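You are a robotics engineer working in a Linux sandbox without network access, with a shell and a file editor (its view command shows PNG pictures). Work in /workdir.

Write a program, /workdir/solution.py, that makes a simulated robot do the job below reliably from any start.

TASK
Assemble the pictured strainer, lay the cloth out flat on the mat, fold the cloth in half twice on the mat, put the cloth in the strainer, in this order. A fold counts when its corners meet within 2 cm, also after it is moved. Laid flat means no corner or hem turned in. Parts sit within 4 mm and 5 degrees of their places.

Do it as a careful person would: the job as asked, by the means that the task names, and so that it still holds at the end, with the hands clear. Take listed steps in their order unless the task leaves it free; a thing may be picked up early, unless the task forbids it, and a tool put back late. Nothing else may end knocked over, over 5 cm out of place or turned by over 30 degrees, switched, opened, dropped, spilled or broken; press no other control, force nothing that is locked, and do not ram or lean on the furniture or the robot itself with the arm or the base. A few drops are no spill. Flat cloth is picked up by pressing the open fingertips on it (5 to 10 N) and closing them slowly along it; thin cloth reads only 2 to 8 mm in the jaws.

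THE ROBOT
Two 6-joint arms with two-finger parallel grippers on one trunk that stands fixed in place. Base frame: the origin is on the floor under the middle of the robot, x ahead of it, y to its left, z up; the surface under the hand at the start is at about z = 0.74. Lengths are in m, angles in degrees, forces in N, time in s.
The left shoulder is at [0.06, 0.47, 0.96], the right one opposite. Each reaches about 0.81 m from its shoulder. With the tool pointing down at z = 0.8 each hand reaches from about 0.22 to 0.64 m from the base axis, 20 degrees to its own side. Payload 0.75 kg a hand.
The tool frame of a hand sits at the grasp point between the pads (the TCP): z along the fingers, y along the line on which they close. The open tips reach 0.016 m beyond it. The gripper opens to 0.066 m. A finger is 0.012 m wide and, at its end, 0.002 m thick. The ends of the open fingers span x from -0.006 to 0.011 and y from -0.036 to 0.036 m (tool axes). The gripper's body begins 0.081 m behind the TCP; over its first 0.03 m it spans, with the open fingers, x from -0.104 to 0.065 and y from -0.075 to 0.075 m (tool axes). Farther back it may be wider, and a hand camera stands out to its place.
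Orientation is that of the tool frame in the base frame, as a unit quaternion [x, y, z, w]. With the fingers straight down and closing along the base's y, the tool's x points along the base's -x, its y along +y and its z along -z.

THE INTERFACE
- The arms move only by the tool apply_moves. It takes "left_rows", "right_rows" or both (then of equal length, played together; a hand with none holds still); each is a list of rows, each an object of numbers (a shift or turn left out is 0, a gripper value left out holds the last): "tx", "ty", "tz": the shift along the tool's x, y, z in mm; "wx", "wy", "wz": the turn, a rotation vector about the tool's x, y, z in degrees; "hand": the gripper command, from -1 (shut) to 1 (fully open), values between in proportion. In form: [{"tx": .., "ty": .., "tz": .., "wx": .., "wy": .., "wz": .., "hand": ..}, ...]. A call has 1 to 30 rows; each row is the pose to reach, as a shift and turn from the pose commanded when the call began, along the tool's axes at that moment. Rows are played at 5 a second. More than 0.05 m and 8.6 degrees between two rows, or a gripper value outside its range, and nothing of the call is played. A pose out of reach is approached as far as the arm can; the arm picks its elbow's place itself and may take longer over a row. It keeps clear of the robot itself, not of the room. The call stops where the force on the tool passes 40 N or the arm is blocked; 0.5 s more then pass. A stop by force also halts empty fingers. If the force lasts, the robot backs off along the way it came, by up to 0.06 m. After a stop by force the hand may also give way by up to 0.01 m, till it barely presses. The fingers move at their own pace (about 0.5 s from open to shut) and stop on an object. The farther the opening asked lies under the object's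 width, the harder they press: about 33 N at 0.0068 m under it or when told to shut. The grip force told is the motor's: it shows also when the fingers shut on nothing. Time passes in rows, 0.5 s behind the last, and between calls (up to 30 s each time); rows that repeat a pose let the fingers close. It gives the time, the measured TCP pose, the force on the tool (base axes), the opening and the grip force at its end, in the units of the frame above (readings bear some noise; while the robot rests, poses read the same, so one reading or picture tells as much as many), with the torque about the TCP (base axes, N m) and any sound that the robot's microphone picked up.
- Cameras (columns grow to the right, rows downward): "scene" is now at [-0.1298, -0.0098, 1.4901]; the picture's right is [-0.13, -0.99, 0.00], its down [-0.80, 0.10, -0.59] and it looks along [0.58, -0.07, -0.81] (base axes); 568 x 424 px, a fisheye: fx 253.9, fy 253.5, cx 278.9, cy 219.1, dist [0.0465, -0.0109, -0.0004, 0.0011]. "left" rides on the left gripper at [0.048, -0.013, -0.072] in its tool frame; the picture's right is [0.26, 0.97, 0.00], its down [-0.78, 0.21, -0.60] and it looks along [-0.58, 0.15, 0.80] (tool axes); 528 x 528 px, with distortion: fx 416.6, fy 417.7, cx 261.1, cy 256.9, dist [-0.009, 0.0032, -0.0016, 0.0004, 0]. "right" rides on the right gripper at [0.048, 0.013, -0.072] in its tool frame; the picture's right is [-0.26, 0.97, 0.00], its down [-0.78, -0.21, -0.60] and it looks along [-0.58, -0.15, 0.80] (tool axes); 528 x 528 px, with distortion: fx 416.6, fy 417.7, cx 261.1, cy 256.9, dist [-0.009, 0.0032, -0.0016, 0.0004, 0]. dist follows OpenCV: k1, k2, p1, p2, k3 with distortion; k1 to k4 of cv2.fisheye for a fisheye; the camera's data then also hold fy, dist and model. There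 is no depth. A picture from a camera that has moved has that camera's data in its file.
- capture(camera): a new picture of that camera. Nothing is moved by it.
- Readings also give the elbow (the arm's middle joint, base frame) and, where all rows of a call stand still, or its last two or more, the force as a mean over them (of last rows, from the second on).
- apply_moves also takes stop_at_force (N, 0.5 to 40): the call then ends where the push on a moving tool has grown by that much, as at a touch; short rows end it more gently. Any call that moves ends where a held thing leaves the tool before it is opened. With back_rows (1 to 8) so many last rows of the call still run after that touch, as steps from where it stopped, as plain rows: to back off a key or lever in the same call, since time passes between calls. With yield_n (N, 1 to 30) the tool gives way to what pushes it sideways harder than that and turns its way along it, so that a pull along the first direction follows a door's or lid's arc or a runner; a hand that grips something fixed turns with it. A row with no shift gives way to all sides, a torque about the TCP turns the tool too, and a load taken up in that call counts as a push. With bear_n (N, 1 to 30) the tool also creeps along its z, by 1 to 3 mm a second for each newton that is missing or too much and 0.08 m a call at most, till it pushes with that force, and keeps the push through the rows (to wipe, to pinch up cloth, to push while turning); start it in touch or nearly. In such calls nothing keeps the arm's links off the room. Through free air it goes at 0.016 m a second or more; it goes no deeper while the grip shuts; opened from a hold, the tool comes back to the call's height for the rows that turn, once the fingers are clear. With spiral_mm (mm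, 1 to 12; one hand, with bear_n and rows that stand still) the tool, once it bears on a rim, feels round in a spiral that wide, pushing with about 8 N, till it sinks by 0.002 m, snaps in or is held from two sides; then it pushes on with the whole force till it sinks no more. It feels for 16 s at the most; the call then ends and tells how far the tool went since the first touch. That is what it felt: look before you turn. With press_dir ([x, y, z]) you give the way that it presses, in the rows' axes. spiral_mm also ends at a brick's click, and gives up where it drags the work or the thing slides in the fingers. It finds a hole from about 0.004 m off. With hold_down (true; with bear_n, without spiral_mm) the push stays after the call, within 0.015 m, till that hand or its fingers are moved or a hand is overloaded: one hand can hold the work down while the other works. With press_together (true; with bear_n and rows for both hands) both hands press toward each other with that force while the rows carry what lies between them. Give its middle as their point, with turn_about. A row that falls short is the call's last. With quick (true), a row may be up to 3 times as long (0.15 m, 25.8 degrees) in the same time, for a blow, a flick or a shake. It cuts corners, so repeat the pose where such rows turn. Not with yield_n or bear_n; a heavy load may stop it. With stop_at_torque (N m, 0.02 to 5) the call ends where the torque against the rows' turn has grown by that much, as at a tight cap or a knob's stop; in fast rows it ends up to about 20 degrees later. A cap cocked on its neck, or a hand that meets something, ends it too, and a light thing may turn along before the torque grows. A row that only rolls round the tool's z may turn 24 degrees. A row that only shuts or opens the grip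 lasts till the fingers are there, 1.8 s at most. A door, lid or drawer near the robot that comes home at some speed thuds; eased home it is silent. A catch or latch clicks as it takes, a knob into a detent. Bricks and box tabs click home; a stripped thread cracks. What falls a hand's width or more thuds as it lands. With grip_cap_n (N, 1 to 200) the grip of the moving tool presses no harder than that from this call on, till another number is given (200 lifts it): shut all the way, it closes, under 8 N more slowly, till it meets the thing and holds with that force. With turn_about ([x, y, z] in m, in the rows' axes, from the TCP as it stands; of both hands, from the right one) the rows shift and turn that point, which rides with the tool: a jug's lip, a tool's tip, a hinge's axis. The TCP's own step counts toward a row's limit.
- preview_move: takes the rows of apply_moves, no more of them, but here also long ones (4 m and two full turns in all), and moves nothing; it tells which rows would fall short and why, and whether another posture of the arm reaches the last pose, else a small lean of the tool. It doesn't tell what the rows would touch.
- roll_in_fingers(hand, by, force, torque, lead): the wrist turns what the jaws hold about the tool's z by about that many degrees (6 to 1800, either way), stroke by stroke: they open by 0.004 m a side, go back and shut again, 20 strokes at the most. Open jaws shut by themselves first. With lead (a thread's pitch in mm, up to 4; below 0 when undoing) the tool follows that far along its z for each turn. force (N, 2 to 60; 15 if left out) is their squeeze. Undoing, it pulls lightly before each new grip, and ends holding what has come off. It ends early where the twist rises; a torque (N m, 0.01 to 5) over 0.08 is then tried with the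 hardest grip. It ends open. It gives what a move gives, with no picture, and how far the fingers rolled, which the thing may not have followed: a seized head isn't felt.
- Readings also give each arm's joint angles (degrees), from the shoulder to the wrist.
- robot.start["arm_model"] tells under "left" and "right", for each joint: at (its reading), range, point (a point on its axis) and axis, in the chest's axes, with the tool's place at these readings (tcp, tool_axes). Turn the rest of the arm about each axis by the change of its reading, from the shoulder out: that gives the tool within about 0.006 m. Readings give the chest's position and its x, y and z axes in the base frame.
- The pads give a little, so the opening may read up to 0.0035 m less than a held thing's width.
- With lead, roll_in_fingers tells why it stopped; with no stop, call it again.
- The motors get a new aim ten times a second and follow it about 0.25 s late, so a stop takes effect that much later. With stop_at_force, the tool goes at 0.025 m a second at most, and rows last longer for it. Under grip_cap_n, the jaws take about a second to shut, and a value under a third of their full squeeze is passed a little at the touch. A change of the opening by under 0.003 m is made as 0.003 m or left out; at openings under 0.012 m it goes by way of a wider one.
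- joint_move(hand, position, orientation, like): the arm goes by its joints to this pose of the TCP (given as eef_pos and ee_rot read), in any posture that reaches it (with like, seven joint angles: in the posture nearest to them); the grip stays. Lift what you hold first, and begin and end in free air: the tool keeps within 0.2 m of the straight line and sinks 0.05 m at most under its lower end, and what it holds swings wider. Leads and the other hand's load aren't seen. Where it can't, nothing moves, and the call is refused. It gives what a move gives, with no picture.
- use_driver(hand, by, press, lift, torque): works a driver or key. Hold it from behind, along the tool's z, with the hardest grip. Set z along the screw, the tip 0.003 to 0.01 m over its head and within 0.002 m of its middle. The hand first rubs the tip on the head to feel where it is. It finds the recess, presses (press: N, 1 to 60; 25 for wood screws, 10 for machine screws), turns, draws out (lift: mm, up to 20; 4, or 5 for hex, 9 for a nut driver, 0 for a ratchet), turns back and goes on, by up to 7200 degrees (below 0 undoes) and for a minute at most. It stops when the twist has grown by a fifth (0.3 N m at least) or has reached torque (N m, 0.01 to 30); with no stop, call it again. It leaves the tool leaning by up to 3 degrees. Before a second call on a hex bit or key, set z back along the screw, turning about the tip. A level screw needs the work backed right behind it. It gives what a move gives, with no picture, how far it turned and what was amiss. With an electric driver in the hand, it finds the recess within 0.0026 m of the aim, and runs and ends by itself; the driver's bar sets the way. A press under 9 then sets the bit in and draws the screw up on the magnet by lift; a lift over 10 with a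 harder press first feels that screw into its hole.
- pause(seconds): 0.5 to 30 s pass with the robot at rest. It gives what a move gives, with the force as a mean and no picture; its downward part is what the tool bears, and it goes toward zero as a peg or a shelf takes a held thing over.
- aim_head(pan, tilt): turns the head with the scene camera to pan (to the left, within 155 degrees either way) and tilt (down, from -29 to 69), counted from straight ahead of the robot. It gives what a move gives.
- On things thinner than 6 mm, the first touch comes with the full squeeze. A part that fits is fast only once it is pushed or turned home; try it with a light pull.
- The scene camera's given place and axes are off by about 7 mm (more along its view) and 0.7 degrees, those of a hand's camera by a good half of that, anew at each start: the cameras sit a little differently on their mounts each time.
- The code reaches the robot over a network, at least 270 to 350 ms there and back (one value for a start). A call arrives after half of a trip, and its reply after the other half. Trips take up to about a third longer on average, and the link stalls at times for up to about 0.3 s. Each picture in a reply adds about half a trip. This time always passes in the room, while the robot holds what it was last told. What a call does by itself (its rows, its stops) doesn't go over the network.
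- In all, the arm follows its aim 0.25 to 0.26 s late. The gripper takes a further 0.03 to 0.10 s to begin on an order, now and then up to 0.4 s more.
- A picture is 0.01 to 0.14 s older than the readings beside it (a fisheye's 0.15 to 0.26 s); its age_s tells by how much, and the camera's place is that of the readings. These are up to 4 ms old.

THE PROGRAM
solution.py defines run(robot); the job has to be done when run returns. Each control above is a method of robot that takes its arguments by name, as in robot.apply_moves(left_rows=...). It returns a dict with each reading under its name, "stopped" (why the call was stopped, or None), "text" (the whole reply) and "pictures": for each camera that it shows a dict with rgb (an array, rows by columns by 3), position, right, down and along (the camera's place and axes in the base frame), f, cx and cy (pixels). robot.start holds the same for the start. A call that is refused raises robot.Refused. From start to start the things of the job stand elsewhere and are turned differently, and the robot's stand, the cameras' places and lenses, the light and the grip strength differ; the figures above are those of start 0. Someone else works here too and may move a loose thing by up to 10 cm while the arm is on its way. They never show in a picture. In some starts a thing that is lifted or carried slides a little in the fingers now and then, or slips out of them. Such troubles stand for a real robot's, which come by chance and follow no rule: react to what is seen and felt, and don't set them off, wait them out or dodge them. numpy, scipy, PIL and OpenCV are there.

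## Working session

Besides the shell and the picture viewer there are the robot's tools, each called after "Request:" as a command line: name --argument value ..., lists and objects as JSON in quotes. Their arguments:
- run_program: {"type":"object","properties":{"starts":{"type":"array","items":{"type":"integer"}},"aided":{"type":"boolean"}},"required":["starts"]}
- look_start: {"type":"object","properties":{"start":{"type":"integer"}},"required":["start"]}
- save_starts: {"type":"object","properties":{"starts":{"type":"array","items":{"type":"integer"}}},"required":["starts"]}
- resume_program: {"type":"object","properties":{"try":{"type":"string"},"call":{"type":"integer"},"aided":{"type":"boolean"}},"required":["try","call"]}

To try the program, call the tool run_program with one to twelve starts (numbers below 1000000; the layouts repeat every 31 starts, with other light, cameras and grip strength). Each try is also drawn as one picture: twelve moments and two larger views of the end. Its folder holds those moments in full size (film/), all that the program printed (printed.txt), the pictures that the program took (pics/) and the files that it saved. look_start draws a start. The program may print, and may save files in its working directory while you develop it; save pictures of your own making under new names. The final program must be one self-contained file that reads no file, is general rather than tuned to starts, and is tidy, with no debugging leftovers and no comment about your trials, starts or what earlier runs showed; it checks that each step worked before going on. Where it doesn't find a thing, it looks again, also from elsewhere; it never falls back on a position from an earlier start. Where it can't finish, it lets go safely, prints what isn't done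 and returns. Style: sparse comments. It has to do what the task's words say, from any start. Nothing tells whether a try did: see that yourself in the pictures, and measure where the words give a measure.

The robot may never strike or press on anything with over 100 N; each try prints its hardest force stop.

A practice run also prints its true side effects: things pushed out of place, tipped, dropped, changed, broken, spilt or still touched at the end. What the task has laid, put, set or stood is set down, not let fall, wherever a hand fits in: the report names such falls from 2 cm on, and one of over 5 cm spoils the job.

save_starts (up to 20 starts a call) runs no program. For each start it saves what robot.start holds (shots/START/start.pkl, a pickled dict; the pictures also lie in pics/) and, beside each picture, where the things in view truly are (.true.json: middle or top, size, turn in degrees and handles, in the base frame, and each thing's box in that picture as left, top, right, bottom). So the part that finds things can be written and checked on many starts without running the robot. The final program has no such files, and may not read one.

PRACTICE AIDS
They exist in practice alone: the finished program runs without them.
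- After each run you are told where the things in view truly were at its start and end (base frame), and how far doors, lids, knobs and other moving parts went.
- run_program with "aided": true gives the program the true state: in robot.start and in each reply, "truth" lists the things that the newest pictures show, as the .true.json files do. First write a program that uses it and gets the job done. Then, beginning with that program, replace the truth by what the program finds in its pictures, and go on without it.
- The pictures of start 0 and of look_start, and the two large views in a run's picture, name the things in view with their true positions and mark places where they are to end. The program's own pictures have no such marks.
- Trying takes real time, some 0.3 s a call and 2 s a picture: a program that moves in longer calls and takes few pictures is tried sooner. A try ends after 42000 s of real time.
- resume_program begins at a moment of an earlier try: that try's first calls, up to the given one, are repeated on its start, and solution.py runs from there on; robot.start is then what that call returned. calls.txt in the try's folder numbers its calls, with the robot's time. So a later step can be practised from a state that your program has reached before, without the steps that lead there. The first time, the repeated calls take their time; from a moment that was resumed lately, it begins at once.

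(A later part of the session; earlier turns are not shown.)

```bash
cd /workdir && cat src/60_cloth_vision.py src/70_cloth.py
```

```text
# ---------------------------------------------------------------- seeing the cloth

SIDE = 0.27
Corner = collections.namedtuple('Corner', 'place inward angle doubt index')


def stripes(view):
    return ramp(view.red, 0.2, 0.5) * ramp(view.blue, -0.36, -0.26) * ~view.dark


def linen(view):
    """How much each pixel looks like the cloth. Paper is told from it by being a little bluer."""
    pale = ramp(view.blue, -0.34, -0.25) * ramp(view.red, -0.07, -0.01) * ramp(view.blue, 0.03, -0.02) * ~view.dark
    plain = (pale > 0.9) & (view.red < 0.1)
    striped = plain & (blur(stripes(view), 3) > 0.02)
    if striped.sum() < 30:
        return pale
    paper = plain & (blur((view.blue - np.median(view.blue[striped]) - 0.036) * plain, 2.5) > 0)
    paper = cv2.morphologyEx(np.uint8(paper), cv2.MORPH_OPEN, disc(2))
    count, labels, stats, _ = cv2.connectedComponentsWithStats(paper)
    sheets = np.isin(labels, np.flatnonzero(stats[:, cv2.CC_STAT_AREA] > 500)) & (paper > 0)
    return pale * (1 - cv2.dilate(np.uint8(sheets), disc(3)))


def cloth_places(view):
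    """Where the scene camera shows bright, faintly striped patches on the table, the likeliest first."""
    plan = Plan([0.51, 0, TABLE + 0.015], 0.28, 0.67, 0.003)
    pale, red, light, seen = plan.map(view, linen(view), view.red, view.light)
    patch = cv2.morphologyEx(np.uint8((pale > 0.5) & (light > np.median(light[seen]) + 0.1)), cv2.MORPH_OPEN, disc(3))
    count, labels, _, middles = cv2.connectedComponentsWithStats(patch)
    lines = ramp(red - cv2.morphologyEx(red, cv2.MORPH_OPEN, disc(3)), 0.03, 0.1) * cv2.erode(patch, disc(2))
    weights = np.bincount(labels.ravel(), lines.ravel(), count)
    return [plan.place(middles[i, ::-1]) for i in np.argsort(-weights)[:2] if weights[i] > 3]


def line_through(points):
    """A point on the line that fits the points, and its direction."""
    line = cv2.fitLine(np.float32(points[:, :2] * 1000), cv2.DIST_HUBER, 2, 0.01, 0.001).ravel().astype(float)
    return at(line[2:] / 1000, points[0, 2]), at(line[:2], 0)


def crossing(a, b):
    return a[0] + a[1] * np.linalg.lstsq(np.c_[a[1], -b[1]], b[0] - a[0], rcond=None)[0][0]


class Sight:
    """The cloth's footprint as the views show it."""

    def __init__(self, views, centre, half=0.3, step=0.001):
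        self.views = views
        for view in views:
            hands = cv2.morphologyEx(np.uint8(view.dark), cv2.MORPH_OPEN, disc(6))
            view.hidden = view.hidden | (cv2.dilate(hands, disc(8)) > 0)
        self.plan = plan = Plan(centre + UP * 0.001, half, half, step)
        mask = (blur(hull(plan, views, linen), 1) > 0.5).astype(np.uint8)
        mask = cv2.morphologyEx(cv2.morphologyEx(mask, cv2.MORPH_OPEN, disc(0.002 / step)), cv2.MORPH_CLOSE, disc(0.003 / step))
        self.maps = [plan.map(view, stripes(view), view.light) for view in views]
        red, seen = np.max([(red * seen, seen) for red, _, seen in self.maps], 0)
        count, labels = cv2.connectedComponents(mask)
        weights = np.bincount(labels.ravel(), red.ravel() * mask.ravel(), count)
        mask = np.uint8((labels == np.argmax(weights)) & (mask > 0))
        contours = cv2.findContours(mask, cv2.RETR_EXTERNAL, cv2.CHAIN_APPROX_NONE)[0]
        self.mask = cv2.drawContours(mask, contours, -1, 1, -1) > 0
        self.outline = plan.place(contours[0][:, 0, ::-1]) if contours else np.zeros((0, 3))
        self.points = plan.points[self.mask]
        self.area = self.mask.sum() * (step / SIDE) ** 2
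        self.found = self.area > 0.06 and weights.max() * step ** 2 > 5e-5
        self.middle = (self.points.min(0) + self.points.max(0)) / 2 if self.found else centre
        self.whole = self.found and plan.read(cv2.erode(np.uint8(seen), disc(3), borderValue=0), self.outline).mean() > 0.995
        dbg_sight(self)  # DBG

    def inward(self, p, radius=0.03):
        near = self.points[norm(self.points[:, :2] - p[:2]) < radius]
        return unit(at(near.mean(0) - p, 0))

    def gap(self, p):
        return norm(self.outline[:, :2] - p[:2]).min()

    def walk(self, start, steps):
        return self.outline[(start + np.asarray(steps)) % len(self.outline)]

    def shading(self, p):
        """How unevenly the cloth round p is lit: little where it lies flat."""
        near = (norm(self.plan.points[..., :2] - p[:2]) < 0.022) & (cv2.erode(np.uint8(self.mask), disc(1)) > 0)
        samples = [light[near & seen & (red < 0.05)] for red, light, seen in self.maps]
        return np.mean([sample.std() for sample in samples if len(sample) > 40] or [0.1])

    def corners(self):
        """The convex corners of the outline, those most like a corner of flat cloth first."""
        out, reach = self.outline, 22
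        back, ahead = unit(np.roll(out, reach, 0) - out), unit(np.roll(out, -reach, 0) - out)
        sharpness = np.where(self.plan.read(self.mask, out + unit(back + ahead) * 0.006) > 0.5, (back * ahead).sum(1), -1)
        found = []
        for i in np.flatnonzero((sharpness >= maximum_filter1d(sharpness, 2 * reach, mode='wrap')) & (sharpness > -0.7)):
            legs = [self.walk(i, way * np.arange(6, 34)) for way in (1, -1)]
            lines = [line_through(leg) for leg in legs]
            ways = [way * np.sign(way @ (leg[-1] - leg[0])) for (_, way), leg in zip(lines, legs)]
            rough = sum(np.abs(np.cross(leg - p, way)[:, 2]).mean() for (p, way), leg in zip(lines, legs))
            angle, place = np.degrees(np.arccos(np.clip(ways[0] @ ways[1], -1, 1))), crossing(*lines)
            blunt = min(self.gap(place), 0.015)
            doubt = abs(angle - 90) / 20 + blunt / 0.004 + rough / 0.002 + min(self.shading(out[i]), 0.1) / 0.025
            found.append(Corner(place if blunt < 0.005 else out[i], unit(ways[0] + ways[1]), angle, doubt, i))
        return sorted(found, key=lambda corner: corner.doubt)

    def legs(self, corner):
        """The points up to which the outline runs straight from the corner, both ways."""
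        for way in (1, -1):
            walk = self.walk(corner.index, way * np.arange(130))
            bows = [np.abs(np.cross(walk[:n] - corner.place, unit(walk[n] - corner.place))[:, 2]).max() for n in range(20, 130)]
            yield walk[19 + np.argmax(np.r_[bows, 1] > 0.005)]

    def hems(self):
        """Pairs of corners joined by a straight edge as long as the cloth's side, the likeliest first."""
        found = []
        for a, b in itertools.permutations(self.corners, 2):
            edge = self.walk(a.index, np.arange((b.index - a.index) % len(self.outline) + 1))
            length, along = norm(b.place - a.place), unit(b.place - a.place)
            bow = np.abs(np.cross(edge - a.place, along)[:, 2]).max()
            if abs(length - SIDE) < 0.03 and bow < 0.025:
                found.append((abs(length - SIDE) / 0.006 + bow / 0.005 + (a.doubt + b.doubt) / 2, a, b))
        return sorted(found, key=lambda hem: hem[0])

    def quad(self):
        """The crossings of four straight lines along the outline: near left, near right, far right and far left."""
        box = np.array([at(p, self.plan.z) for p in cv2.boxPoints(cv2.minAreaRect(np.float32(self.outline[:, :2])))])
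        for band in (0.03, 0.012, 0.008):
            lines = []
            for a, b in zip(box, np.roll(box, -1, 0)):
                along, across = ((self.outline - a) @ np.c_[unit(b - a), np.cross(unit(b - a), UP)]).T
                near = self.outline[(np.abs(across) < band) & (np.abs(along - norm(b - a) / 2) < 0.42 * norm(b - a))]
                lines.append(line_through(np.r_[near, [a, b]]))
            box = np.array([crossing(lines[i - 1], lines[i]) for i in range(4)])
        return np.array(sorted(box, key=lambda p: (heading(p - box.mean(0)) - 90) % 360))

    def rectangle(self):
        """The quad's corners as the outline has them, its side lengths, and how far the outline strays from it."""
        quad = self.quad()
        ends = list(zip(quad, np.roll(quad, -1, 0)))
        marks = np.concatenate([np.linspace(a, b, 60) for a, b in ends])
        distances = norm(marks[:, None, :2] - self.outline[None, :, :2])
        stray = max(distances.min(0).max(), distances.min(1).max())
        places = [corner.place for corner in self.corners]
        corners = np.array([min(places + [p], key=lambda q: norm(q - p) or 0.012) for p in quad])
        return corners, np.array([norm(b - a) for a, b in ends]), stray


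# ---------------------------------------------------------------- handling the cloth

PRESS = 6.0
EMPTY = 0.0007
FIRM = 0.0014
LEANS = np.array([np.zeros(3)] + [toward(way) * size for size in range(4, 62, 4) for way in range(0, 360, 30)])
# The open fingertips close along a heading and meet at the spot, while the hand slides that way by so much.
# Slack is how far the heading may be changed; another try is made so much farther along it.
Pinch = collections.namedtuple('Pinch', 'spot closing opening slide scoop slack creep press', defaults=(0, 0, 0, 0, PRESS))


def upright(T):
    """A tool's lean, as a rotation vector in degrees, and its orientation without it."""
    lean = unit(np.cross(T[:3, 2], UP)) * np.degrees(np.arccos(min(1, -T[2, 2])))
    return lean, turn(-np.radians(lean)) @ T[:3, :3]


def pairings(options):
    """Choices of one (cost, poses...) for each arm in which the arms keep apart: their costs and first poses, cheapest first."""
    for choice in sorted(itertools.product(*options.values()), key=lambda c: sum(option[0] for option in c)):
        poses = {arm: option[1] for arm, option in zip(options, choice)}
        if len(choice) == 1 or (all(hand_gap(A, B) > 0.011 for A, B in zip(choice[0][1:], choice[1][1:]))
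                                and arm_gap({arm: arm.reach(T, margin=-3) for arm, T in poses.items()}) > 0.008):
            yield sum(option[0] for option in choice), poses


def together(options):
    return next(pairings(options), (np.inf, None))


class Handling:
    """Looking at, pinching, carrying and releasing cloth with one hand or both."""

    def __init__(self, rig, mat, sieve):
        self.rig, self.mat, self.sieve = rig, mat, sieve
        self.middle = mat[:3, 3]
        dish = sieve @ inverse(SIEVE_SEAT)
        self.obstacles = [(DISH, dish), (SIEVE, sieve)] + [(RAIL, dish @ seat) for seat in RAIL_SEATS]

    def ground(self, p):
        if square_distance(self.sieve, p) < 0.101:
            return self.sieve[2, 3] + MESH_HEIGHT
        return MAT_TOP if square_distance(self.mat, p) < MAT_HALF else TABLE

    def crowding(self, T):
        """A cost for a hand close to the strainer, the table or what stands behind the mat; infinite if too close."""
        body = apply(T, HAND.points)
        low = body[body[:, 2] < 0.85]
        room = body[body[:, 0] > 0.22, 2].min(initial=1) - MAT_TOP + 0.005
        if len(low):
            room = min([room] + [shape.distance(S, low) for shape, S in self.obstacles])
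        behind = body[body[:, 1] < self.middle[1] + 0.3] - self.middle
        beyond = (behind[:, 0] - MAT_HALF - 0.15 * behind[:, 2]).max(initial=0)
        return np.inf if room < 0.003 else 100 * (max(0, 0.012 - room) + beyond)

    # ------------------------------------------------------------ looking

    def viewpoints(self, arm, centre, radius, shares=(1, 0.6, 0.2)):
        """Costs and poses from which the hand camera sees a circle on the table, steeply and whole."""
        marks = centre + np.array([toward(way) * radius * size for way in range(0, 360, 30) for size in (0.6, 1)])
        found = []
        for share, lean, row in itertools.product(shares, range(-18, 31, 6), (-0.2, -0.1, 0)):
            T = arm.viewpoint(centre, tool_down(arm.bearing(centre) * share + 70 * min(share, 0), lean), 0.12 + 1.7 * radius, row)
            if T[2, 3] > SAFE_HEIGHT + 0.05 and arm.reach(T, margin=4) is not None:
                own = apply(inverse(T @ arm.mount), marks)
                seen = View.sample(~arm.fingers, own[:, :2] / own[:, 2:] * arm.lens[0] + arm.lens[1])
                found.append((lean / 20 + 10 * (1 - seen.mean()) + self.crowding(T), T))
        return sorted(found, key=lambda option: option[0])[:20]

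    def look(self, centre, radius=0.19):
        """Two pictures of the cloth's place: one from each free hand, or both from the hand that gets there."""
        centre = at(centre, self.ground(centre))
        options = {arm: self.viewpoints(arm, centre, radius) for arm in self.rig.arms if arm not in self.rig.holding}
        options = {arm: found for arm, found in options.items() if found}
        if len(options) == 2 and abs(centre[1]) < 0.2 and together(options)[1]:
            self.rig.go(together(options)[1])
            return Sight([self.rig.look(arm) for arm in options], centre)
        views = []
        for arm in sorted(options, key=lambda arm: options[arm][0][0] - arm.side * centre[1] * 10)[:1]:
            for found in (options[arm], [] if self.rig.holding else self.viewpoints(arm, centre, radius, (-arm.side, arm.side * 0.01 - 0.8))):
                for _, T in found[:1]:
                    self.rig.go({arm: T})
                    views.append(self.rig.look(arm))
        if not views:
            raise Failed('no hand camera gets to see the cloth')
        return Sight(views, centre)

    def find(self, guess=None, radius=0.19):
        """A sight of the whole cloth."""
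        def places():
            if guess is not None:
                yield guess
            self.rig.park()
            yield from cloth_places(self.rig.look())
            yield from (self.middle + [dx, dy, 0] for dx, dy in ((0.08, 0.33), (0, 0), (-0.05, -0.325), (0, 0.55)))

        for place in places():
            with contextlib.suppress(Failed):
                sight = self.look(place, radius)
                if sight.found and not sight.whole:
                    sight = self.look(sight.middle, 0.22)
                if sight.found:
                    return sight
        raise Failed('the cloth was not found')

    # ------------------------------------------------------------ planning

    def grips(self, arm, pinch, flip):
        """Costs and tool poses for the pinch, with the hand camera on one side of the closing line."""
        found = []
        for swerve, lean in itertools.product(np.arange(-pinch.slack, pinch.slack + 1, 15), range(-44, 45, 4)):
            closing = pinch.closing + swerve
            R = turn(np.cross(toward(closing), UP) * np.radians(pinch.scoop)) @ tool_down(closing + flip, lean)
            height = self.ground(pinch.spot) + 0.006 * abs(R[2, 0]) + pinch.opening / 2 * abs(R[2, 1])
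            end = pose(at(pinch.spot, height) - R[:, 2] * TIP, R)
            T = shifted(end, -toward(closing) * pinch.slide)
            if all(arm.reach(S, margin=2) is not None for S in (T, backed(T, 0.05), end)):
                cost = abs(swerve) / 15 + abs(lean) / 20 + abs(wrap(closing + flip - arm.bearing(pinch.spot))) / 120 + self.crowding(T)
                found += [(cost, T, end)] * bool(cost < np.inf and self.crowding(end) < np.inf)
        return found

    def holds(self, arm, point, before, swing, lean):
        """Costs and poses with the fingertips at point that follow the pose before, turned by swing and leaned as wanted."""
        leaned, R = upright(before)
        roll = arm.reach(before, margin=-3)[5]
        twists = (0, 9, -9) if abs(roll) > 2.6 else (0,)
        costs = norm(LEANS - lean) / 10 + (norm(LEANS - leaned) / 12) ** 2
        for i, twist in itertools.product(np.argsort(costs), twists):
            S = turn(np.radians(LEANS[i])) @ spin(swing + twist) @ R
            T = pose(point - S[:, 2] * TIP, S)
            joints = arm.reach(T, margin=2)
            if joints is not None and abs(joints[5] - roll) < 2.8 and self.crowding(T) < 2:
                yield costs[i] + abs(twist) / 10, T, nudged(before, difference(T, before) / 2)

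    def plan(self, poses, routes, turns=None, lean=0):
        """Cost and poses that take the fingertips through the routes, turning them about the vertical by so many degrees."""
        begin = {arm: arm.reach(T, margin=-3) for arm, T in poses.items()}
        if any(q is None for q in begin.values()):
            return np.inf, None
        total, legs = 0, []
        for i in range(len(next(iter(routes.values())))):
            for count in (1, 20, 90):
                cost, leg = together({arm: list(itertools.islice(self.holds(
                    arm, np.array(routes[arm][i], float), T, np.diff(turns[arm], prepend=0)[i] if turns else 0, lean), count))
                    for arm, T in poses.items()})
                if leg:
                    break
            else:
                return np.inf, None
            total, poses, legs = total + cost, leg, legs + [leg]
        try:
            self.rig.lines({arm: [leg[arm] for leg in legs] for arm in poses}, 0.03, begin)
        except Failed:
            return np.inf, None
        return total / len(legs), legs

    def choose(self, pinches, routes=None, turns=None):
        """The cost and the poses of the best way to make the pinches and then follow the routes."""
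        options = {(arm, flip): self.grips(arm, pinch, flip) for arm, pinch in pinches.items() for flip in (90, -90)}
        best = np.inf, None
        for flips in itertools.product((90, -90), repeat=len(pinches)):
            for cost, poses in itertools.islice(pairings({arm: options[arm, flip] for arm, flip in zip(pinches, flips)}), 0, 12, 4):
                if cost < best[0] and self.way_up(poses):
                    cost += self.plan(poses, routes, turns)[0] if routes else 0
                    best = min(best, (cost, poses), key=lambda b: b[0])
                    if cost < np.inf:
                        break
        return best

    # ------------------------------------------------------------ touching

    def way_up(self, poses, sweep=np.zeros(3)):
        """Routes that take the hands from these poses, after a level sweep, up to a safe height."""
        routes = {}
        for arm, T in poses.items():
            p, back = tips(T) + sweep, at(-T[:3, 2], 0)
            routes[arm] = [p, p + back * 0.02 + UP * 0.035, at(p + back * 0.06, max(SAFE_HEIGHT, p[2] + 0.06))][0 if sweep.any() else 1:]
        legs = self.plan(poses, routes)[1]
        return legs and {arm: [leg[arm] for leg in legs] for arm in poses}

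    def pinch(self, pinches, poses, least=FIRM, tries=3):
        """Come down on the cloth and pinch it; a hand that gets too little tries again, wider. True if every hand holds some."""
        rig, arms = self.rig, list(poses)
        if len(arms) + len(rig.holding) == 1:
            rig.park(rig.other(arms[0]))
        above = self.way_up(poses)
        rig.go({arm: above[arm][-1] for arm in arms}, {arm: pinches[arm].opening for arm in arms})
        rig.follow({arm: [above[arm][0], backed(T, 0.016)] for arm, T in poses.items()}, 0.025)
        rig.holding += arms
        for left in reversed(range(tries)):
            if rig.stopped or not self.gather(pinches, poses):
                return False
            arms = [arm for arm in arms if arm.width < least]
            if not arms or not left:
                break
            pinches = {arm: pinches[arm]._replace(spot=pinches[arm].spot + toward(pinches[arm].closing) * pinches[arm].creep,
                                                  opening=min(pinches[arm].opening + 0.012, FULL_OPEN)) for arm in arms}
            poses = {arm: shifted(poses[arm], toward(pinches[arm].closing) * pinches[arm].creep) for arm in arms}
            rig.follow({arm: [shifted(arm.tool(arm.goal), UP * 0.004)] for arm in arms}, widths=dict.fromkeys(arms, 0.02))
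            rig.follow({arm: [backed(T, 0.016)] for arm, T in poses.items()}, 0.008, widths={arm: pinches[arm].opening for arm in arms})
        return self.has_cloth()

    def gather(self, pinches, poses):
        """Press the open fingertips down and close them slowly."""
        rig, arms = self.rig, list(poses)
        rig.settle(arms, 0.002, 1, 2)
        if not rig.follow({arm: [shifted(T, -UP * 0.001)] for arm, T in poses.items()}, 0.006):
            return False
        rig.play({arm: [arm.goal] * 2 for arm in arms}, None, {arm: np.outer([0.5, 1], -pinches[arm].press * UP) for arm in arms})
        dbg('pressed', [(arm.name, mm(difference(arm.tool(), T)), last_force(arm), np.round(T[:3, 0], 1), int(norm(upright(T)[0]))) for arm, T in poses.items()])  # DBG
        shares = np.linspace(0, 1, 6)[1:]
        routes = {arm: [shifted(T, at(pinches[arm].spot - tips(T), -pinches[arm].opening / 2 * abs(T[2, 1])) * s) for s in shares]
                  for arm, T in poses.items()}
        done = rig.play(rig.lines(routes, 0.05), {arm: pinches[arm].opening * (1 - shares) for arm in arms},
                        {arm: -pinches[arm].press * UP for arm in arms})
        dbg('pinched', [(arm.name, arm.width, mm(difference(arm.tool(), routes[arm][-1]))[:3]) for arm in arms], [round(pinches[arm].opening * 1000) for arm in arms])  # DBG
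        return done

    def stroke(self, arm, end, inward, press):
        """Press the shut fingertips down and open them, so that the inner one stays where it is."""
        rig, start = self.rig, shifted(end, inward * FULL_OPEN / 2)
        above = self.way_up({arm: start})
        if above:
            rig.park(rig.other(arm))
            rig.go({arm: above[arm][-1]}, 0.004)
            rig.follow({arm: [above[arm][0], backed(start, 0.016)]}, 0.025)
            rig.settle([arm], 0.002, 1, 2)
            rig.move(arm, shifted(start, -UP * 0.001), step=0.006)
            shares = np.linspace(0, 1, 7)
            path = rig.lines({arm: [shifted(start, -inward * FULL_OPEN / 2 * s - UP * 0.001) for s in shares]}, 0.05)
            rig.play(path, {arm: np.maximum(FULL_OPEN * shares, 0.004)}, {arm: -press * UP})
            rig.follow(self.way_up({arm: end}), 0.025)

    def has_cloth(self):
        return not self.rig.stopped and all(arm.width > EMPTY for arm in self.rig.holding)

    def held_at(self):
        return {arm: tips(arm.tool(arm.goal)) for arm in self.rig.holding}

    def carry(self, routes, turns=None, step=0.025, lean=0):
        """Take the fingertips through the routes. True if the cloth is still held at the end."""
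        legs = self.plan({arm: arm.tool(arm.goal) for arm in routes}, routes, turns, lean)[1]
        if legs is None:
            raise Failed('the hands do not reach the cloth\'s place')
        self.rig.follow({arm: [leg[arm] for leg in legs] for arm in routes}, step)
        return self.has_cloth()

    def release(self, way=np.zeros(3), opening=0.03, sweep=0.0, lift=0.0):
        """Open while the hands move along way, which unrolls the pinched hem, and rise."""
        rig = self.rig
        arms, rig.holding = rig.holding, []
        shares = np.linspace(0, 1, 4)[1:]
        poses = {arm: arm.tool(arm.goal) for arm in arms}
        legs = self.plan(poses, {arm: [tips(T) + way * opening / 2 + UP * lift] for arm, T in poses.items()})[1] or [poses]
        routes = {arm: [nudged(T, difference(legs[0][arm], T) * s) for s in shares] for arm, T in poses.items()}
        paths = rig.lines(routes, 0.05)
        rig.play(paths, {arm: np.linspace(0, opening, len(path) + 1)[1:] for arm, path in paths.items()})
        dbg_cloth('opened', self, DBG.get('pairs'))  # DBG
        poses = {arm: arm.tool(arm.goal) for arm in arms}
        rig.follow(self.way_up(poses, way * sweep) or self.way_up(poses) or {arm: [shifted(T, UP * 0.1)] for arm, T in poses.items()}, 0.018)

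    def put_down(self):
        """Lower whatever the hands still hold, and let go."""
        points = self.held_at()
        with contextlib.suppress(Failed):
            if max(p[2] for p in points.values()) > MAT_TOP + 0.03:
                low = {arm: np.clip(at(p, 0), self.middle + [-0.12, -0.12, 0.02], self.middle + [0.1, 0.35, 0.02]) for arm, p in points.items()}
                self.carry({arm: [at(low[arm], p[2]), low[arm]] for arm, p in points.items()})
        self.release()
```

```bash
cd /workdir && cat src/75_steps.py
```

```text
# ---------------------------------------------------------------- spreading, folding and stowing the cloth

VARIANT = dict(hem=0, hem_release=0, way=180, opening=0.04, release=0, two=0, two_opening=0.05, two_press=10, two_release=0, stow=0, anchor=0.055, iron=5, all=1)  # DBG
RELEASES = [dict(opening=0.05), dict(opening=0.024, sweep=0.035), dict(opening=0.016, sweep=0.028, lift=0.005), dict(opening=0.06, still=True), dict(opening=0.016, sweep=0.035, lift=-0.003), dict(opening=0.012, sweep=0.035, lift=0.001)]  # DBG
# Where the fingertips meet, along the hem and inward from a corner (mm), the closing's angle from inward, opening and slide.
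STYLES = [(14, 11, 0, 32, 0), (14, 16, 0, 40, 0), (16, 24, 0, 40, 0), (45, 9, 90, 40, 20)]


def landing(end, way, length, drag):
    """A way for the fingertips that lays hanging cloth down so that it trails behind them."""
    s = np.linspace(0, 1, 8)[:, None]
    return list(end - way * (length + drag) * (1 - s) + UP * length * (1 - 0.25 * s - 0.75 * s ** 2.5))


def part(routes, first, end=None):
    return {arm: route[first:end] for arm, route in routes.items()}


class Laundry(Handling):
    def __init__(self, rig, mat, sieve):
        super().__init__(rig, mat, sieve)
        # The flat cloth's place: on the mat, and as far as it allows in both arms' reach.
        self.place = self.middle + [-0.02, np.clip(-0.4 * self.middle[1], -0.02, 0.01), 0]

    def on_mat(self, points, margin=0.0):
        return square_distance(self.mat, points).max() < MAT_HALF - margin

    @staticmethod
    def easy_turn(arm, point, yaw):
        """The least turn about the vertical, within the wrist's range, after which the fingers close across yaw at point."""
        here = arm.tool(arm.goal)
        roll = wrap(heading(-upright(here)[1][:, 0]) - arm.bearing(tips(here)))
        return arm.bearing(point) - arm.bearing(tips(here)) - roll + min(
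            (r for r in wrap(yaw - arm.bearing(point) + np.array([0, 180])) if abs(r) < 135), key=lambda r: abs(r - roll))

    def lay(self, routes, way, style):
        """Follow the routes down to the mat and let go there."""
        if not self.carry(routes, step=0.018, lean=np.cross(-way, UP) * {2: 30, 4: 30, 5: 40}.get(style, 0)):
            return False
        dbg_cloth('laid', self, DBG.get('pairs')); dbg([(arm.name, int(norm(upright(arm.tool())[0])), mm(tips(arm.tool()) - routes[arm][-1])) for arm in routes], dbg_widths(self))  # DBG
        options = dict(RELEASES[style])
        self.release(way * (not options.pop('still', False)), **options)
        return True

    # ------------------------------------------------------------ spreading

    def take_corner(self, sight, skip):
        """Pinch a corner of the outline, with the left hand if it gets there. Returns the arm that holds it."""
        corners = sight.corners[skip:] + sight.corners[:skip]
        for arm, corner in itertools.product(self.rig.arms, corners):
            pinches = {arm: Pinch(corner.place + corner.inward * 0.015, heading(corner.inward) + 90, 0.042, slack=45)}
            cost, poses = self.choose(pinches)
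            if cost < 8:
                dbg('CORNER', arm.name, corner.place, corner.doubt, 'off', dbg_off(self, corner.place), cost); DBG['back'] = poses[arm][:3, 0] @ corner.inward  # DBG
                return arm if self.pinch(pinches, poses, tries=2) else None
        raise Failed('no corner of the cloth is in reach')

    def hang(self, arm, point, yaw):
        """Lift the held cloth clear of the table and bring it to point."""
        here = self.held_at()[arm]
        inward = unit(at(point - here, 0))
        route = [here + inward * 0.03 + UP * 0.1, at(here + inward * 0.11, 1.09), point]
        return self.carry({arm: route}, {arm: np.array([0, 0.4, 1]) * self.easy_turn(arm, point, yaw)})

    def trail(self):
        """The left hand draws the cloth's lowest corner over the mat till it lies open. Returns a pinch on a hem beside it."""
        rig, y = self.rig, max(self.middle[1] - 0.12, -0.11)
        start, end = np.array([0.28, y, 1.125]), np.array([0.6, min(y + 0.18, 0.11), 1.125])
        way, s = unit(end - start), np.linspace(0, 1, 6)[1:, None]
        for twist in (0, 55, -55):
            if not self.hang(rig.left, start, heading(way) + twist):
                return None
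            rig.rest(1)
            dbg_cloth('hanging', self); dbg('back', DBG['back'] * (rig.left.tool()[:3, 0] @ way))  # DBG
            if not self.carry({rig.left: list(start + (end - start) * s - UP * 0.19 * (0.55 * s + 0.45 * s ** 3))}, step=0.018):
                return None
            sight = self.look(start + way * 0.16, 0.13)
            dbg_cloth('kite', self)  # DBG
            options = []
            for corner in sight.corners if sight.found else []:
                if abs(corner.angle - 90) < 25 and corner.place @ way < (sight.outline @ way).min() + 0.02:
                    for hem in sight.legs(corner):
                        length = norm(hem - corner.place)
                        spot = corner.place + unit(hem - corner.place) * min(length - 0.015, 0.105)
                        inward = sight.inward(spot, 0.015)
                        pinches = {rig.right: Pinch(spot + inward * 0.011, heading(inward), 0.032, slack=30, creep=0.006)}
                        cost, poses = self.choose(pinches) if length > 0.07 else (np.inf, None)
                        dbg('tip', corner.place, 'off', dbg_off(self, corner.place), length, corner.angle, cost)  # DBG
                        options += [(cost - 60 * min(length, 0.12), pinches, poses)] * bool(cost < np.inf)
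            if options:
                return min(options, key=lambda option: option[0])[1:]
        return None

    def stretch_out(self):
        """Stretch the cloth between the hands and lay it down toward the robot, so that its far hem lies free."""
        rig, points = self.rig, self.held_at()
        between = points[rig.left] - points[rig.right]

        def line(middle, width):
            return {arm: middle + [0, arm.side * width / 2, 0] for arm in rig.arms}

        def through(*stages, step=0.025):
            return self.carry({arm: [stage[arm] for stage in stages] for arm in rig.arms}, step=step)

        path = landing(at([0.31, self.middle[1] + 0.04], MAT_TOP + 0.012), toward(180), 0.22, 0.05)
        high = at([0.5, path[0][1]], 1.0)
        if not through({arm: p + UP * 0.05 for arm, p in points.items()}, line(high, norm(between) - 0.01)):
            return False
        for width in np.arange(norm(between) + 0.02, 0.4, 0.02):
            if not through(line(high, width), step=0.012):
                return False
            taut = tips(rig.left.tool())[1] - tips(rig.right.tool())[1]
            dbg('stretching', width, taut, dbg_widths(self))  # DBG
            if taut < width - 0.014:
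                break
        dbg('stretched', norm(between), taut, dbg_widths(self)); dbg_cloth('taut', self)  # DBG
        if not through(line(path[0] + UP * 0.02, taut - 0.008)):
            return False
        rig.rest(0.5)
        return self.lay({arm: [line(p, taut - 0.008)[arm] for p in path] for arm in rig.arms}, toward(180), 2)

    def open_out(self, sight, skip):
        """Hang the cloth from a corner, take a hem near the opposite one as well, and lay it out."""
        arm = self.take_corner(sight, skip)
        if arm is self.rig.right:
            if self.hang(arm, np.array([0.36, self.middle[1] - 0.06, 1.1]), 90):
                self.carry({arm: [at([0.34, 0.13], MAT_TOP + 0.02)]}, step=0.02)
            return False
        second = arm and self.trail()
        return bool(second) and self.pinch(*second, tries=2) and self.stretch_out()

    def hem_job(self, sight, a, b):
        """Pinches at the corners a (left hand) and b, and the way from there to hanging over the mat's far side."""
        rig, along = self.rig, unit(b.place - a.place)
        inward = np.cross(UP, along)
        inward *= np.sign(inward @ (sight.points.mean(0) - a.place))
        inset, depth, angle, opening, slide = np.array(STYLES[VARIANT['hem']]) / [1000, 1000, 1, 1000, 1000]
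        pinches = {arm: Pinch(corner.place + along * arm.side * inset + inward * depth, heading(along * arm.side if angle else inward),
                              opening, slide, slack=45, creep=0.006) for arm, corner in zip(rig.arms, (a, b))}
        width = min(max(norm(b.place - a.place), 0.262), 0.272) - 2 * inset + 0.003
        middle, swing = (a.place + b.place) / 2 + inward * depth, wrap(-90 - heading(along))
        gathered = depth + opening / 2 * (angle == 0)
        path = landing(self.place + [gathered - SIDE / 2, 0, 0.008], toward(180), SIDE - gathered, 0.015)
        lifts = [middle + inward * 0.01 + UP * 0.04, at(middle + inward * 0.04, 0.87), at(middle * 0.6 + path[0] * 0.4, 0.96),
                 at(middle * 0.3 + path[0] * 0.7, 1.02), path[0] + UP * 0.035]
        shares = [0, 0, 0.4, 0.8, 1] + [1] * len(path)
        widths = width - np.array([0.006, 0.02, 0.02, 0.01, 0] + [0] * len(path))
        routes = {arm: [p - spin(swing * s) @ along * arm.side * w / 2 for p, s, w in zip(lifts + path, shares, widths)] for arm in rig.arms}
        turns = dict.fromkeys(rig.arms, swing * np.array(shares))
        cost, poses = self.choose(pinches, routes, turns)
        return cost + abs(swing) / 60 + 8 * ((spin(swing) @ inward)[0] > 0), pinches, poses, routes, turns

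    def lay_by_hem(self, sight, hems):
        """Lift the cloth by two neighbouring corners and lay it on the mat toward the robot."""
        best = np.inf,
        for doubt, a, b in hems:
            for pair in ((a, b), (b, a)):
                if doubt < best[0] and pair[0].place[1] > pair[1].place[1] - 0.08:
                    job = self.hem_job(sight, *pair)
                    dbg('hem', doubt, job[0], [dbg_off(self, c.place) for c in pair], [c.place[:2] for c in pair])  # DBG
                    best = min(best, (doubt + job[0] / 2,) + job[1:], key=lambda b: b[0])
        if best[0] == np.inf:
            raise Failed('no hem of the cloth is in reach')
        _, pinches, poses, routes, turns = best
        if not (self.pinch(pinches, poses) and self.carry(part(routes, 0, 1)) and self.carry(part(routes, 1, 5), part(turns, 1, 5))):
            return False
        self.rig.rest(0.8)
        dbg_cloth('curtain', self); dbg(dbg_widths(self))  # DBG
        return self.lay(part(routes, 5), toward(180), VARIANT['hem_release'])

    def smooth(self, quad, chosen):
        """Stroke corners outward: one fingertip holds the cloth while the other slides out over the corner."""
        rig = self.rig
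        for i in chosen:
            inward = unit(quad.mean(0) - quad[i])
            arm = rig.left if inward[1] < 0 else rig.right
            pinch = Pinch(quad[i] + inward * VARIANT['anchor'], heading(inward), FULL_OPEN, FULL_OPEN / 2, press=VARIANT['iron'])
            poses = self.choose({arm: pinch})[1]
            if poses:
                self.stroke(arm, poses[arm], inward, pinch.press)
                dbg_cloth(f'ironed{dbg_ids(self, quad[i])}', self)  # DBG

    def lies_flat(self, sight):
        if sight.area < 0.93:
            return False
        corners, sides, stray = sight.rectangle()
        dbg('flat?', sight.area, mm(sides[:3]), mm(sides[3:]), stray, [dbg_off(self, p) for p in corners], corners.mean(0) - self.place, heading(corners[3] + corners[2] - corners[0] - corners[1]))  # DBG
        return sides.min() > 0.256 and stray < 0.012 and self.on_mat(corners, -0.008)

    def spread(self, sight=None):
        """Lay the cloth flat on the mat; returns the sight of it."""
        hem_tries = misses = 0
        for _ in range(14):
            sight = sight or self.find()
            DBG['pairs'] = None; dbg_cloth('STATE', self); dbg_time()  # DBG
            if sight.area > 0.84 and sight.rectangle()[1].min() > 0.24 and hem_tries:
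                self.lies_flat(sight)
                self.smooth(sight.quad(), (0, 1, 2, 3) if VARIANT['all'] else (0, 1))
                sight = self.find(self.place)
                dbg_cloth('SMOOTHED', self)  # DBG
            if self.lies_flat(sight) and False or dbg_flat(self):
                return sight
            hems = [hem for hem in sight.hems() if hem[0] < 13]
            by_hem = hems and sight.area > 0.42 and hem_tries < (4 if sight.area > 0.7 else 2)
            try:
                if by_hem:
                    hem_tries += 1
                    DBG['hems'] += 1; k = DBG['hems']; VARIANT.update(hem=k % 2, hem_release=(2, 4, 5)[k // 2 % 3]); dbg('HEM', VARIANT['hem'], VARIANT['hem_release'])  # DBG
                    done = self.lay_by_hem(sight, hems[:3])
                else:
                    hem_tries = 0
                    done = self.open_out(sight, misses % 3)
                    misses = 0 if done else misses + 1
            except Failed as trouble:
                dbg('TROUBLE', trouble)  # DBG
                hem_tries, done = 4 if by_hem else 0, False
            dbg('STEP', 'hem' if by_hem else 'corner', done, dbg_widths(self))  # DBG
            if self.rig.holding:
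                self.put_down()
            sight = self.find(self.place + [0, 0.03 * (not by_hem), 0] if done else sight.middle)
        raise Failed('the cloth could not be laid flat')

    # ------------------------------------------------------------ folding

    def hang_job(self, pinches, length, tail, way, swing=0.0, drag=0.04):
        """Cost, poses, routes and turns for lifting cloth that then hangs by length, and laying it along way from tail on."""
        middle = np.mean([pinch.spot for pinch in pinches.values()], 0)
        path = landing(tail + way * length + UP * 0.009, way, length - 0.004, drag)
        top = path[0][2] + (0.015 if tail[2] < MAT_TOP + 0.01 else 0.05)
        lifts = [middle + UP * 0.04, *np.linspace(at(middle, top), at(path[0], top), 4)]
        shares = np.array([0, 0, 1 / 3, 2 / 3] + [1] * (len(path) + 1))
        routes = {arm: [p + spin(swing * s) @ (pinch.spot - middle) for p, s in zip(lifts + path, shares)] for arm, pinch in pinches.items()}
        turns = dict.fromkeys(pinches, swing * shares)
        cost, poses = self.choose(pinches, routes, turns)
        return cost + abs(swing) / 90, pinches, poses, routes, turns, way

    def fold_jobs(self, ends, insets, place, way, **pinch):
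        """The ways of lifting the cloth along the line between the ends, so that both halves hang, and laying it down."""
        along = unit(ends[1] - ends[0])
        spots = [ends[0] + along * insets[0], ends[1] - along * insets[1]][:1 + (insets[1] > 0)]
        for arms in itertools.permutations(self.rig.arms, len(spots)):
            if len(spots) == 1 or (spots[0] - spots[1])[1] * arms[0].side > -0.04:
                pinches = {arm: Pinch(spot, heading(along) + 90, **pinch) for arm, spot in zip(arms, spots)}
                swing = wrap(heading(way) + 90 - heading(along), 180)
                for swing in [swing] + [swing - 180 * np.sign(swing)] * bool(abs(swing) > 60):
                    offset = spin(swing) @ (np.mean(spots, 0) - np.mean(ends, 0))
                    yield self.hang_job(pinches, SIDE / 2 - pinch['opening'] / 2, place + offset - way * SIDE / 4, way, swing)

    def fold(self, jobs, release, least=FIRM):
        cost, pinches, poses, routes, turns, way = min(jobs, key=lambda job: job[0], default=[np.inf] * 6)
        if cost == np.inf:
            raise Failed('the hands do not reach across the cloth')
        dbg('fold plan', cost, [(arm.name, p.spot[:2], int(turns[arm][-1])) for arm, p in pinches.items()], heading(way))  # DBG
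        crease = np.mean([p.spot for p in pinches.values()], 0); DBG['pairs'] = dbg_pairs(self, crease, list(pinches.values())[0].closing)  # DBG
        if not self.pinch(pinches, poses, least):
            return False
        dbg_cloth('gathered', self, DBG['pairs']); [self.rig.look(arm) for arm in pinches]  # DBG
        if not self.carry(part(routes, 0, 2), step=0.018):
            return False
        if not self.carry(part(routes, 2, 5), part(turns, 2, 5), step=0.018):
            return False
        self.rig.rest(0.8)
        dbg_cloth('lifted', self, DBG['pairs']); dbg(dbg_widths(self), [tips(arm.tool()) for arm in pinches]); self.rig.look()  # DBG
        return self.lay(part(routes, 5), way, release)

    def fold_once(self, sight):
        quad = sight.rectangle()[0]
        middles = (quad + np.roll(quad, -1, 0)) / 2
        y = self.middle[1]
        self.folded = at([0.43, y + np.clip(-y, -0.025, 0.025)], MAT_TOP)
        self.way = self.first_way = toward(180)
        return self.fold(self.fold_jobs(middles[[3, 1]], (0.025, 0.025), self.folded, self.way, opening=VARIANT['opening']), VARIANT['release'])

    def fold_again(self, sight):
        quad = sight.quad()
        middles = sorted((quad + np.roll(quad, -1, 0)) / 2, key=lambda p: norm(p - quad.mean(0)))[:2]
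        ends = sorted(middles, key=lambda p: p @ self.way)
        self.folded = at([0.43, np.clip(-0.02, self.middle[1] - 0.09, self.middle[1] + 0.09)], MAT_TOP)
        insets = [(0.018, 0.018), (0.0675, 0), (0.018, 0.018)][VARIANT['two']]
        options = dict(opening=VARIANT['two_opening'], press=VARIANT['two_press'])
        self.way = toward(180 if VARIANT['two'] else -90)
        jobs = list(self.fold_jobs(ends, insets, self.folded, self.way, **options))
        if min(job[0] for job in jobs) == np.inf:
            self.way = toward(-90)
            jobs = self.fold_jobs(ends, insets, self.folded, self.way, **options)
        return self.fold(jobs, VARIANT['two_release'])

    # ------------------------------------------------------------ stowing

    def stow(self, sight, style, place):
        """Lay the folded cloth into the sieve."""
        arm, quad, way = self.rig.right, sight.quad(), self.way
        middle = quad.mean(0)
        crease = max((quad + np.roll(quad, -1, 0)) / 2, key=lambda p: p @ way)
        diagonal = unit(self.way + self.first_way) * (1 if style == 1 else -1)
        if style in (0, 4):
            pinch = Pinch(crease - way * 0.012, heading(-way), 0.056, press=10) if style == 0 else Pinch(crease - way * 0.035, heading(-way), 0.05, 0.025, 12, press=10)
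            length, tail, drag = SIDE / 2 - 0.038, place - way * SIDE / 4, 0.02
        elif style in (1, 2):
            pinch = Pinch(max(quad, key=lambda p: p @ diagonal) - diagonal * 0.022, heading(diagonal) + 90, 0.056, press=10)
            way = diagonal * np.sign(diagonal @ [-0.5, -1, 0])
            length, tail, drag = 0.168, place - way * 0.095, 0.015
        else:
            pinch = Pinch(middle, heading(way), 0.066, press=10)
            length, tail, drag = 0.036, place - way * 0.036, -0.035
        dbg('stow', style, place)  # DBG
        return self.fold([self.hang_job({arm: pinch}, length, tail, way, drag=drag)], 3 if style == 3 else 0)
```

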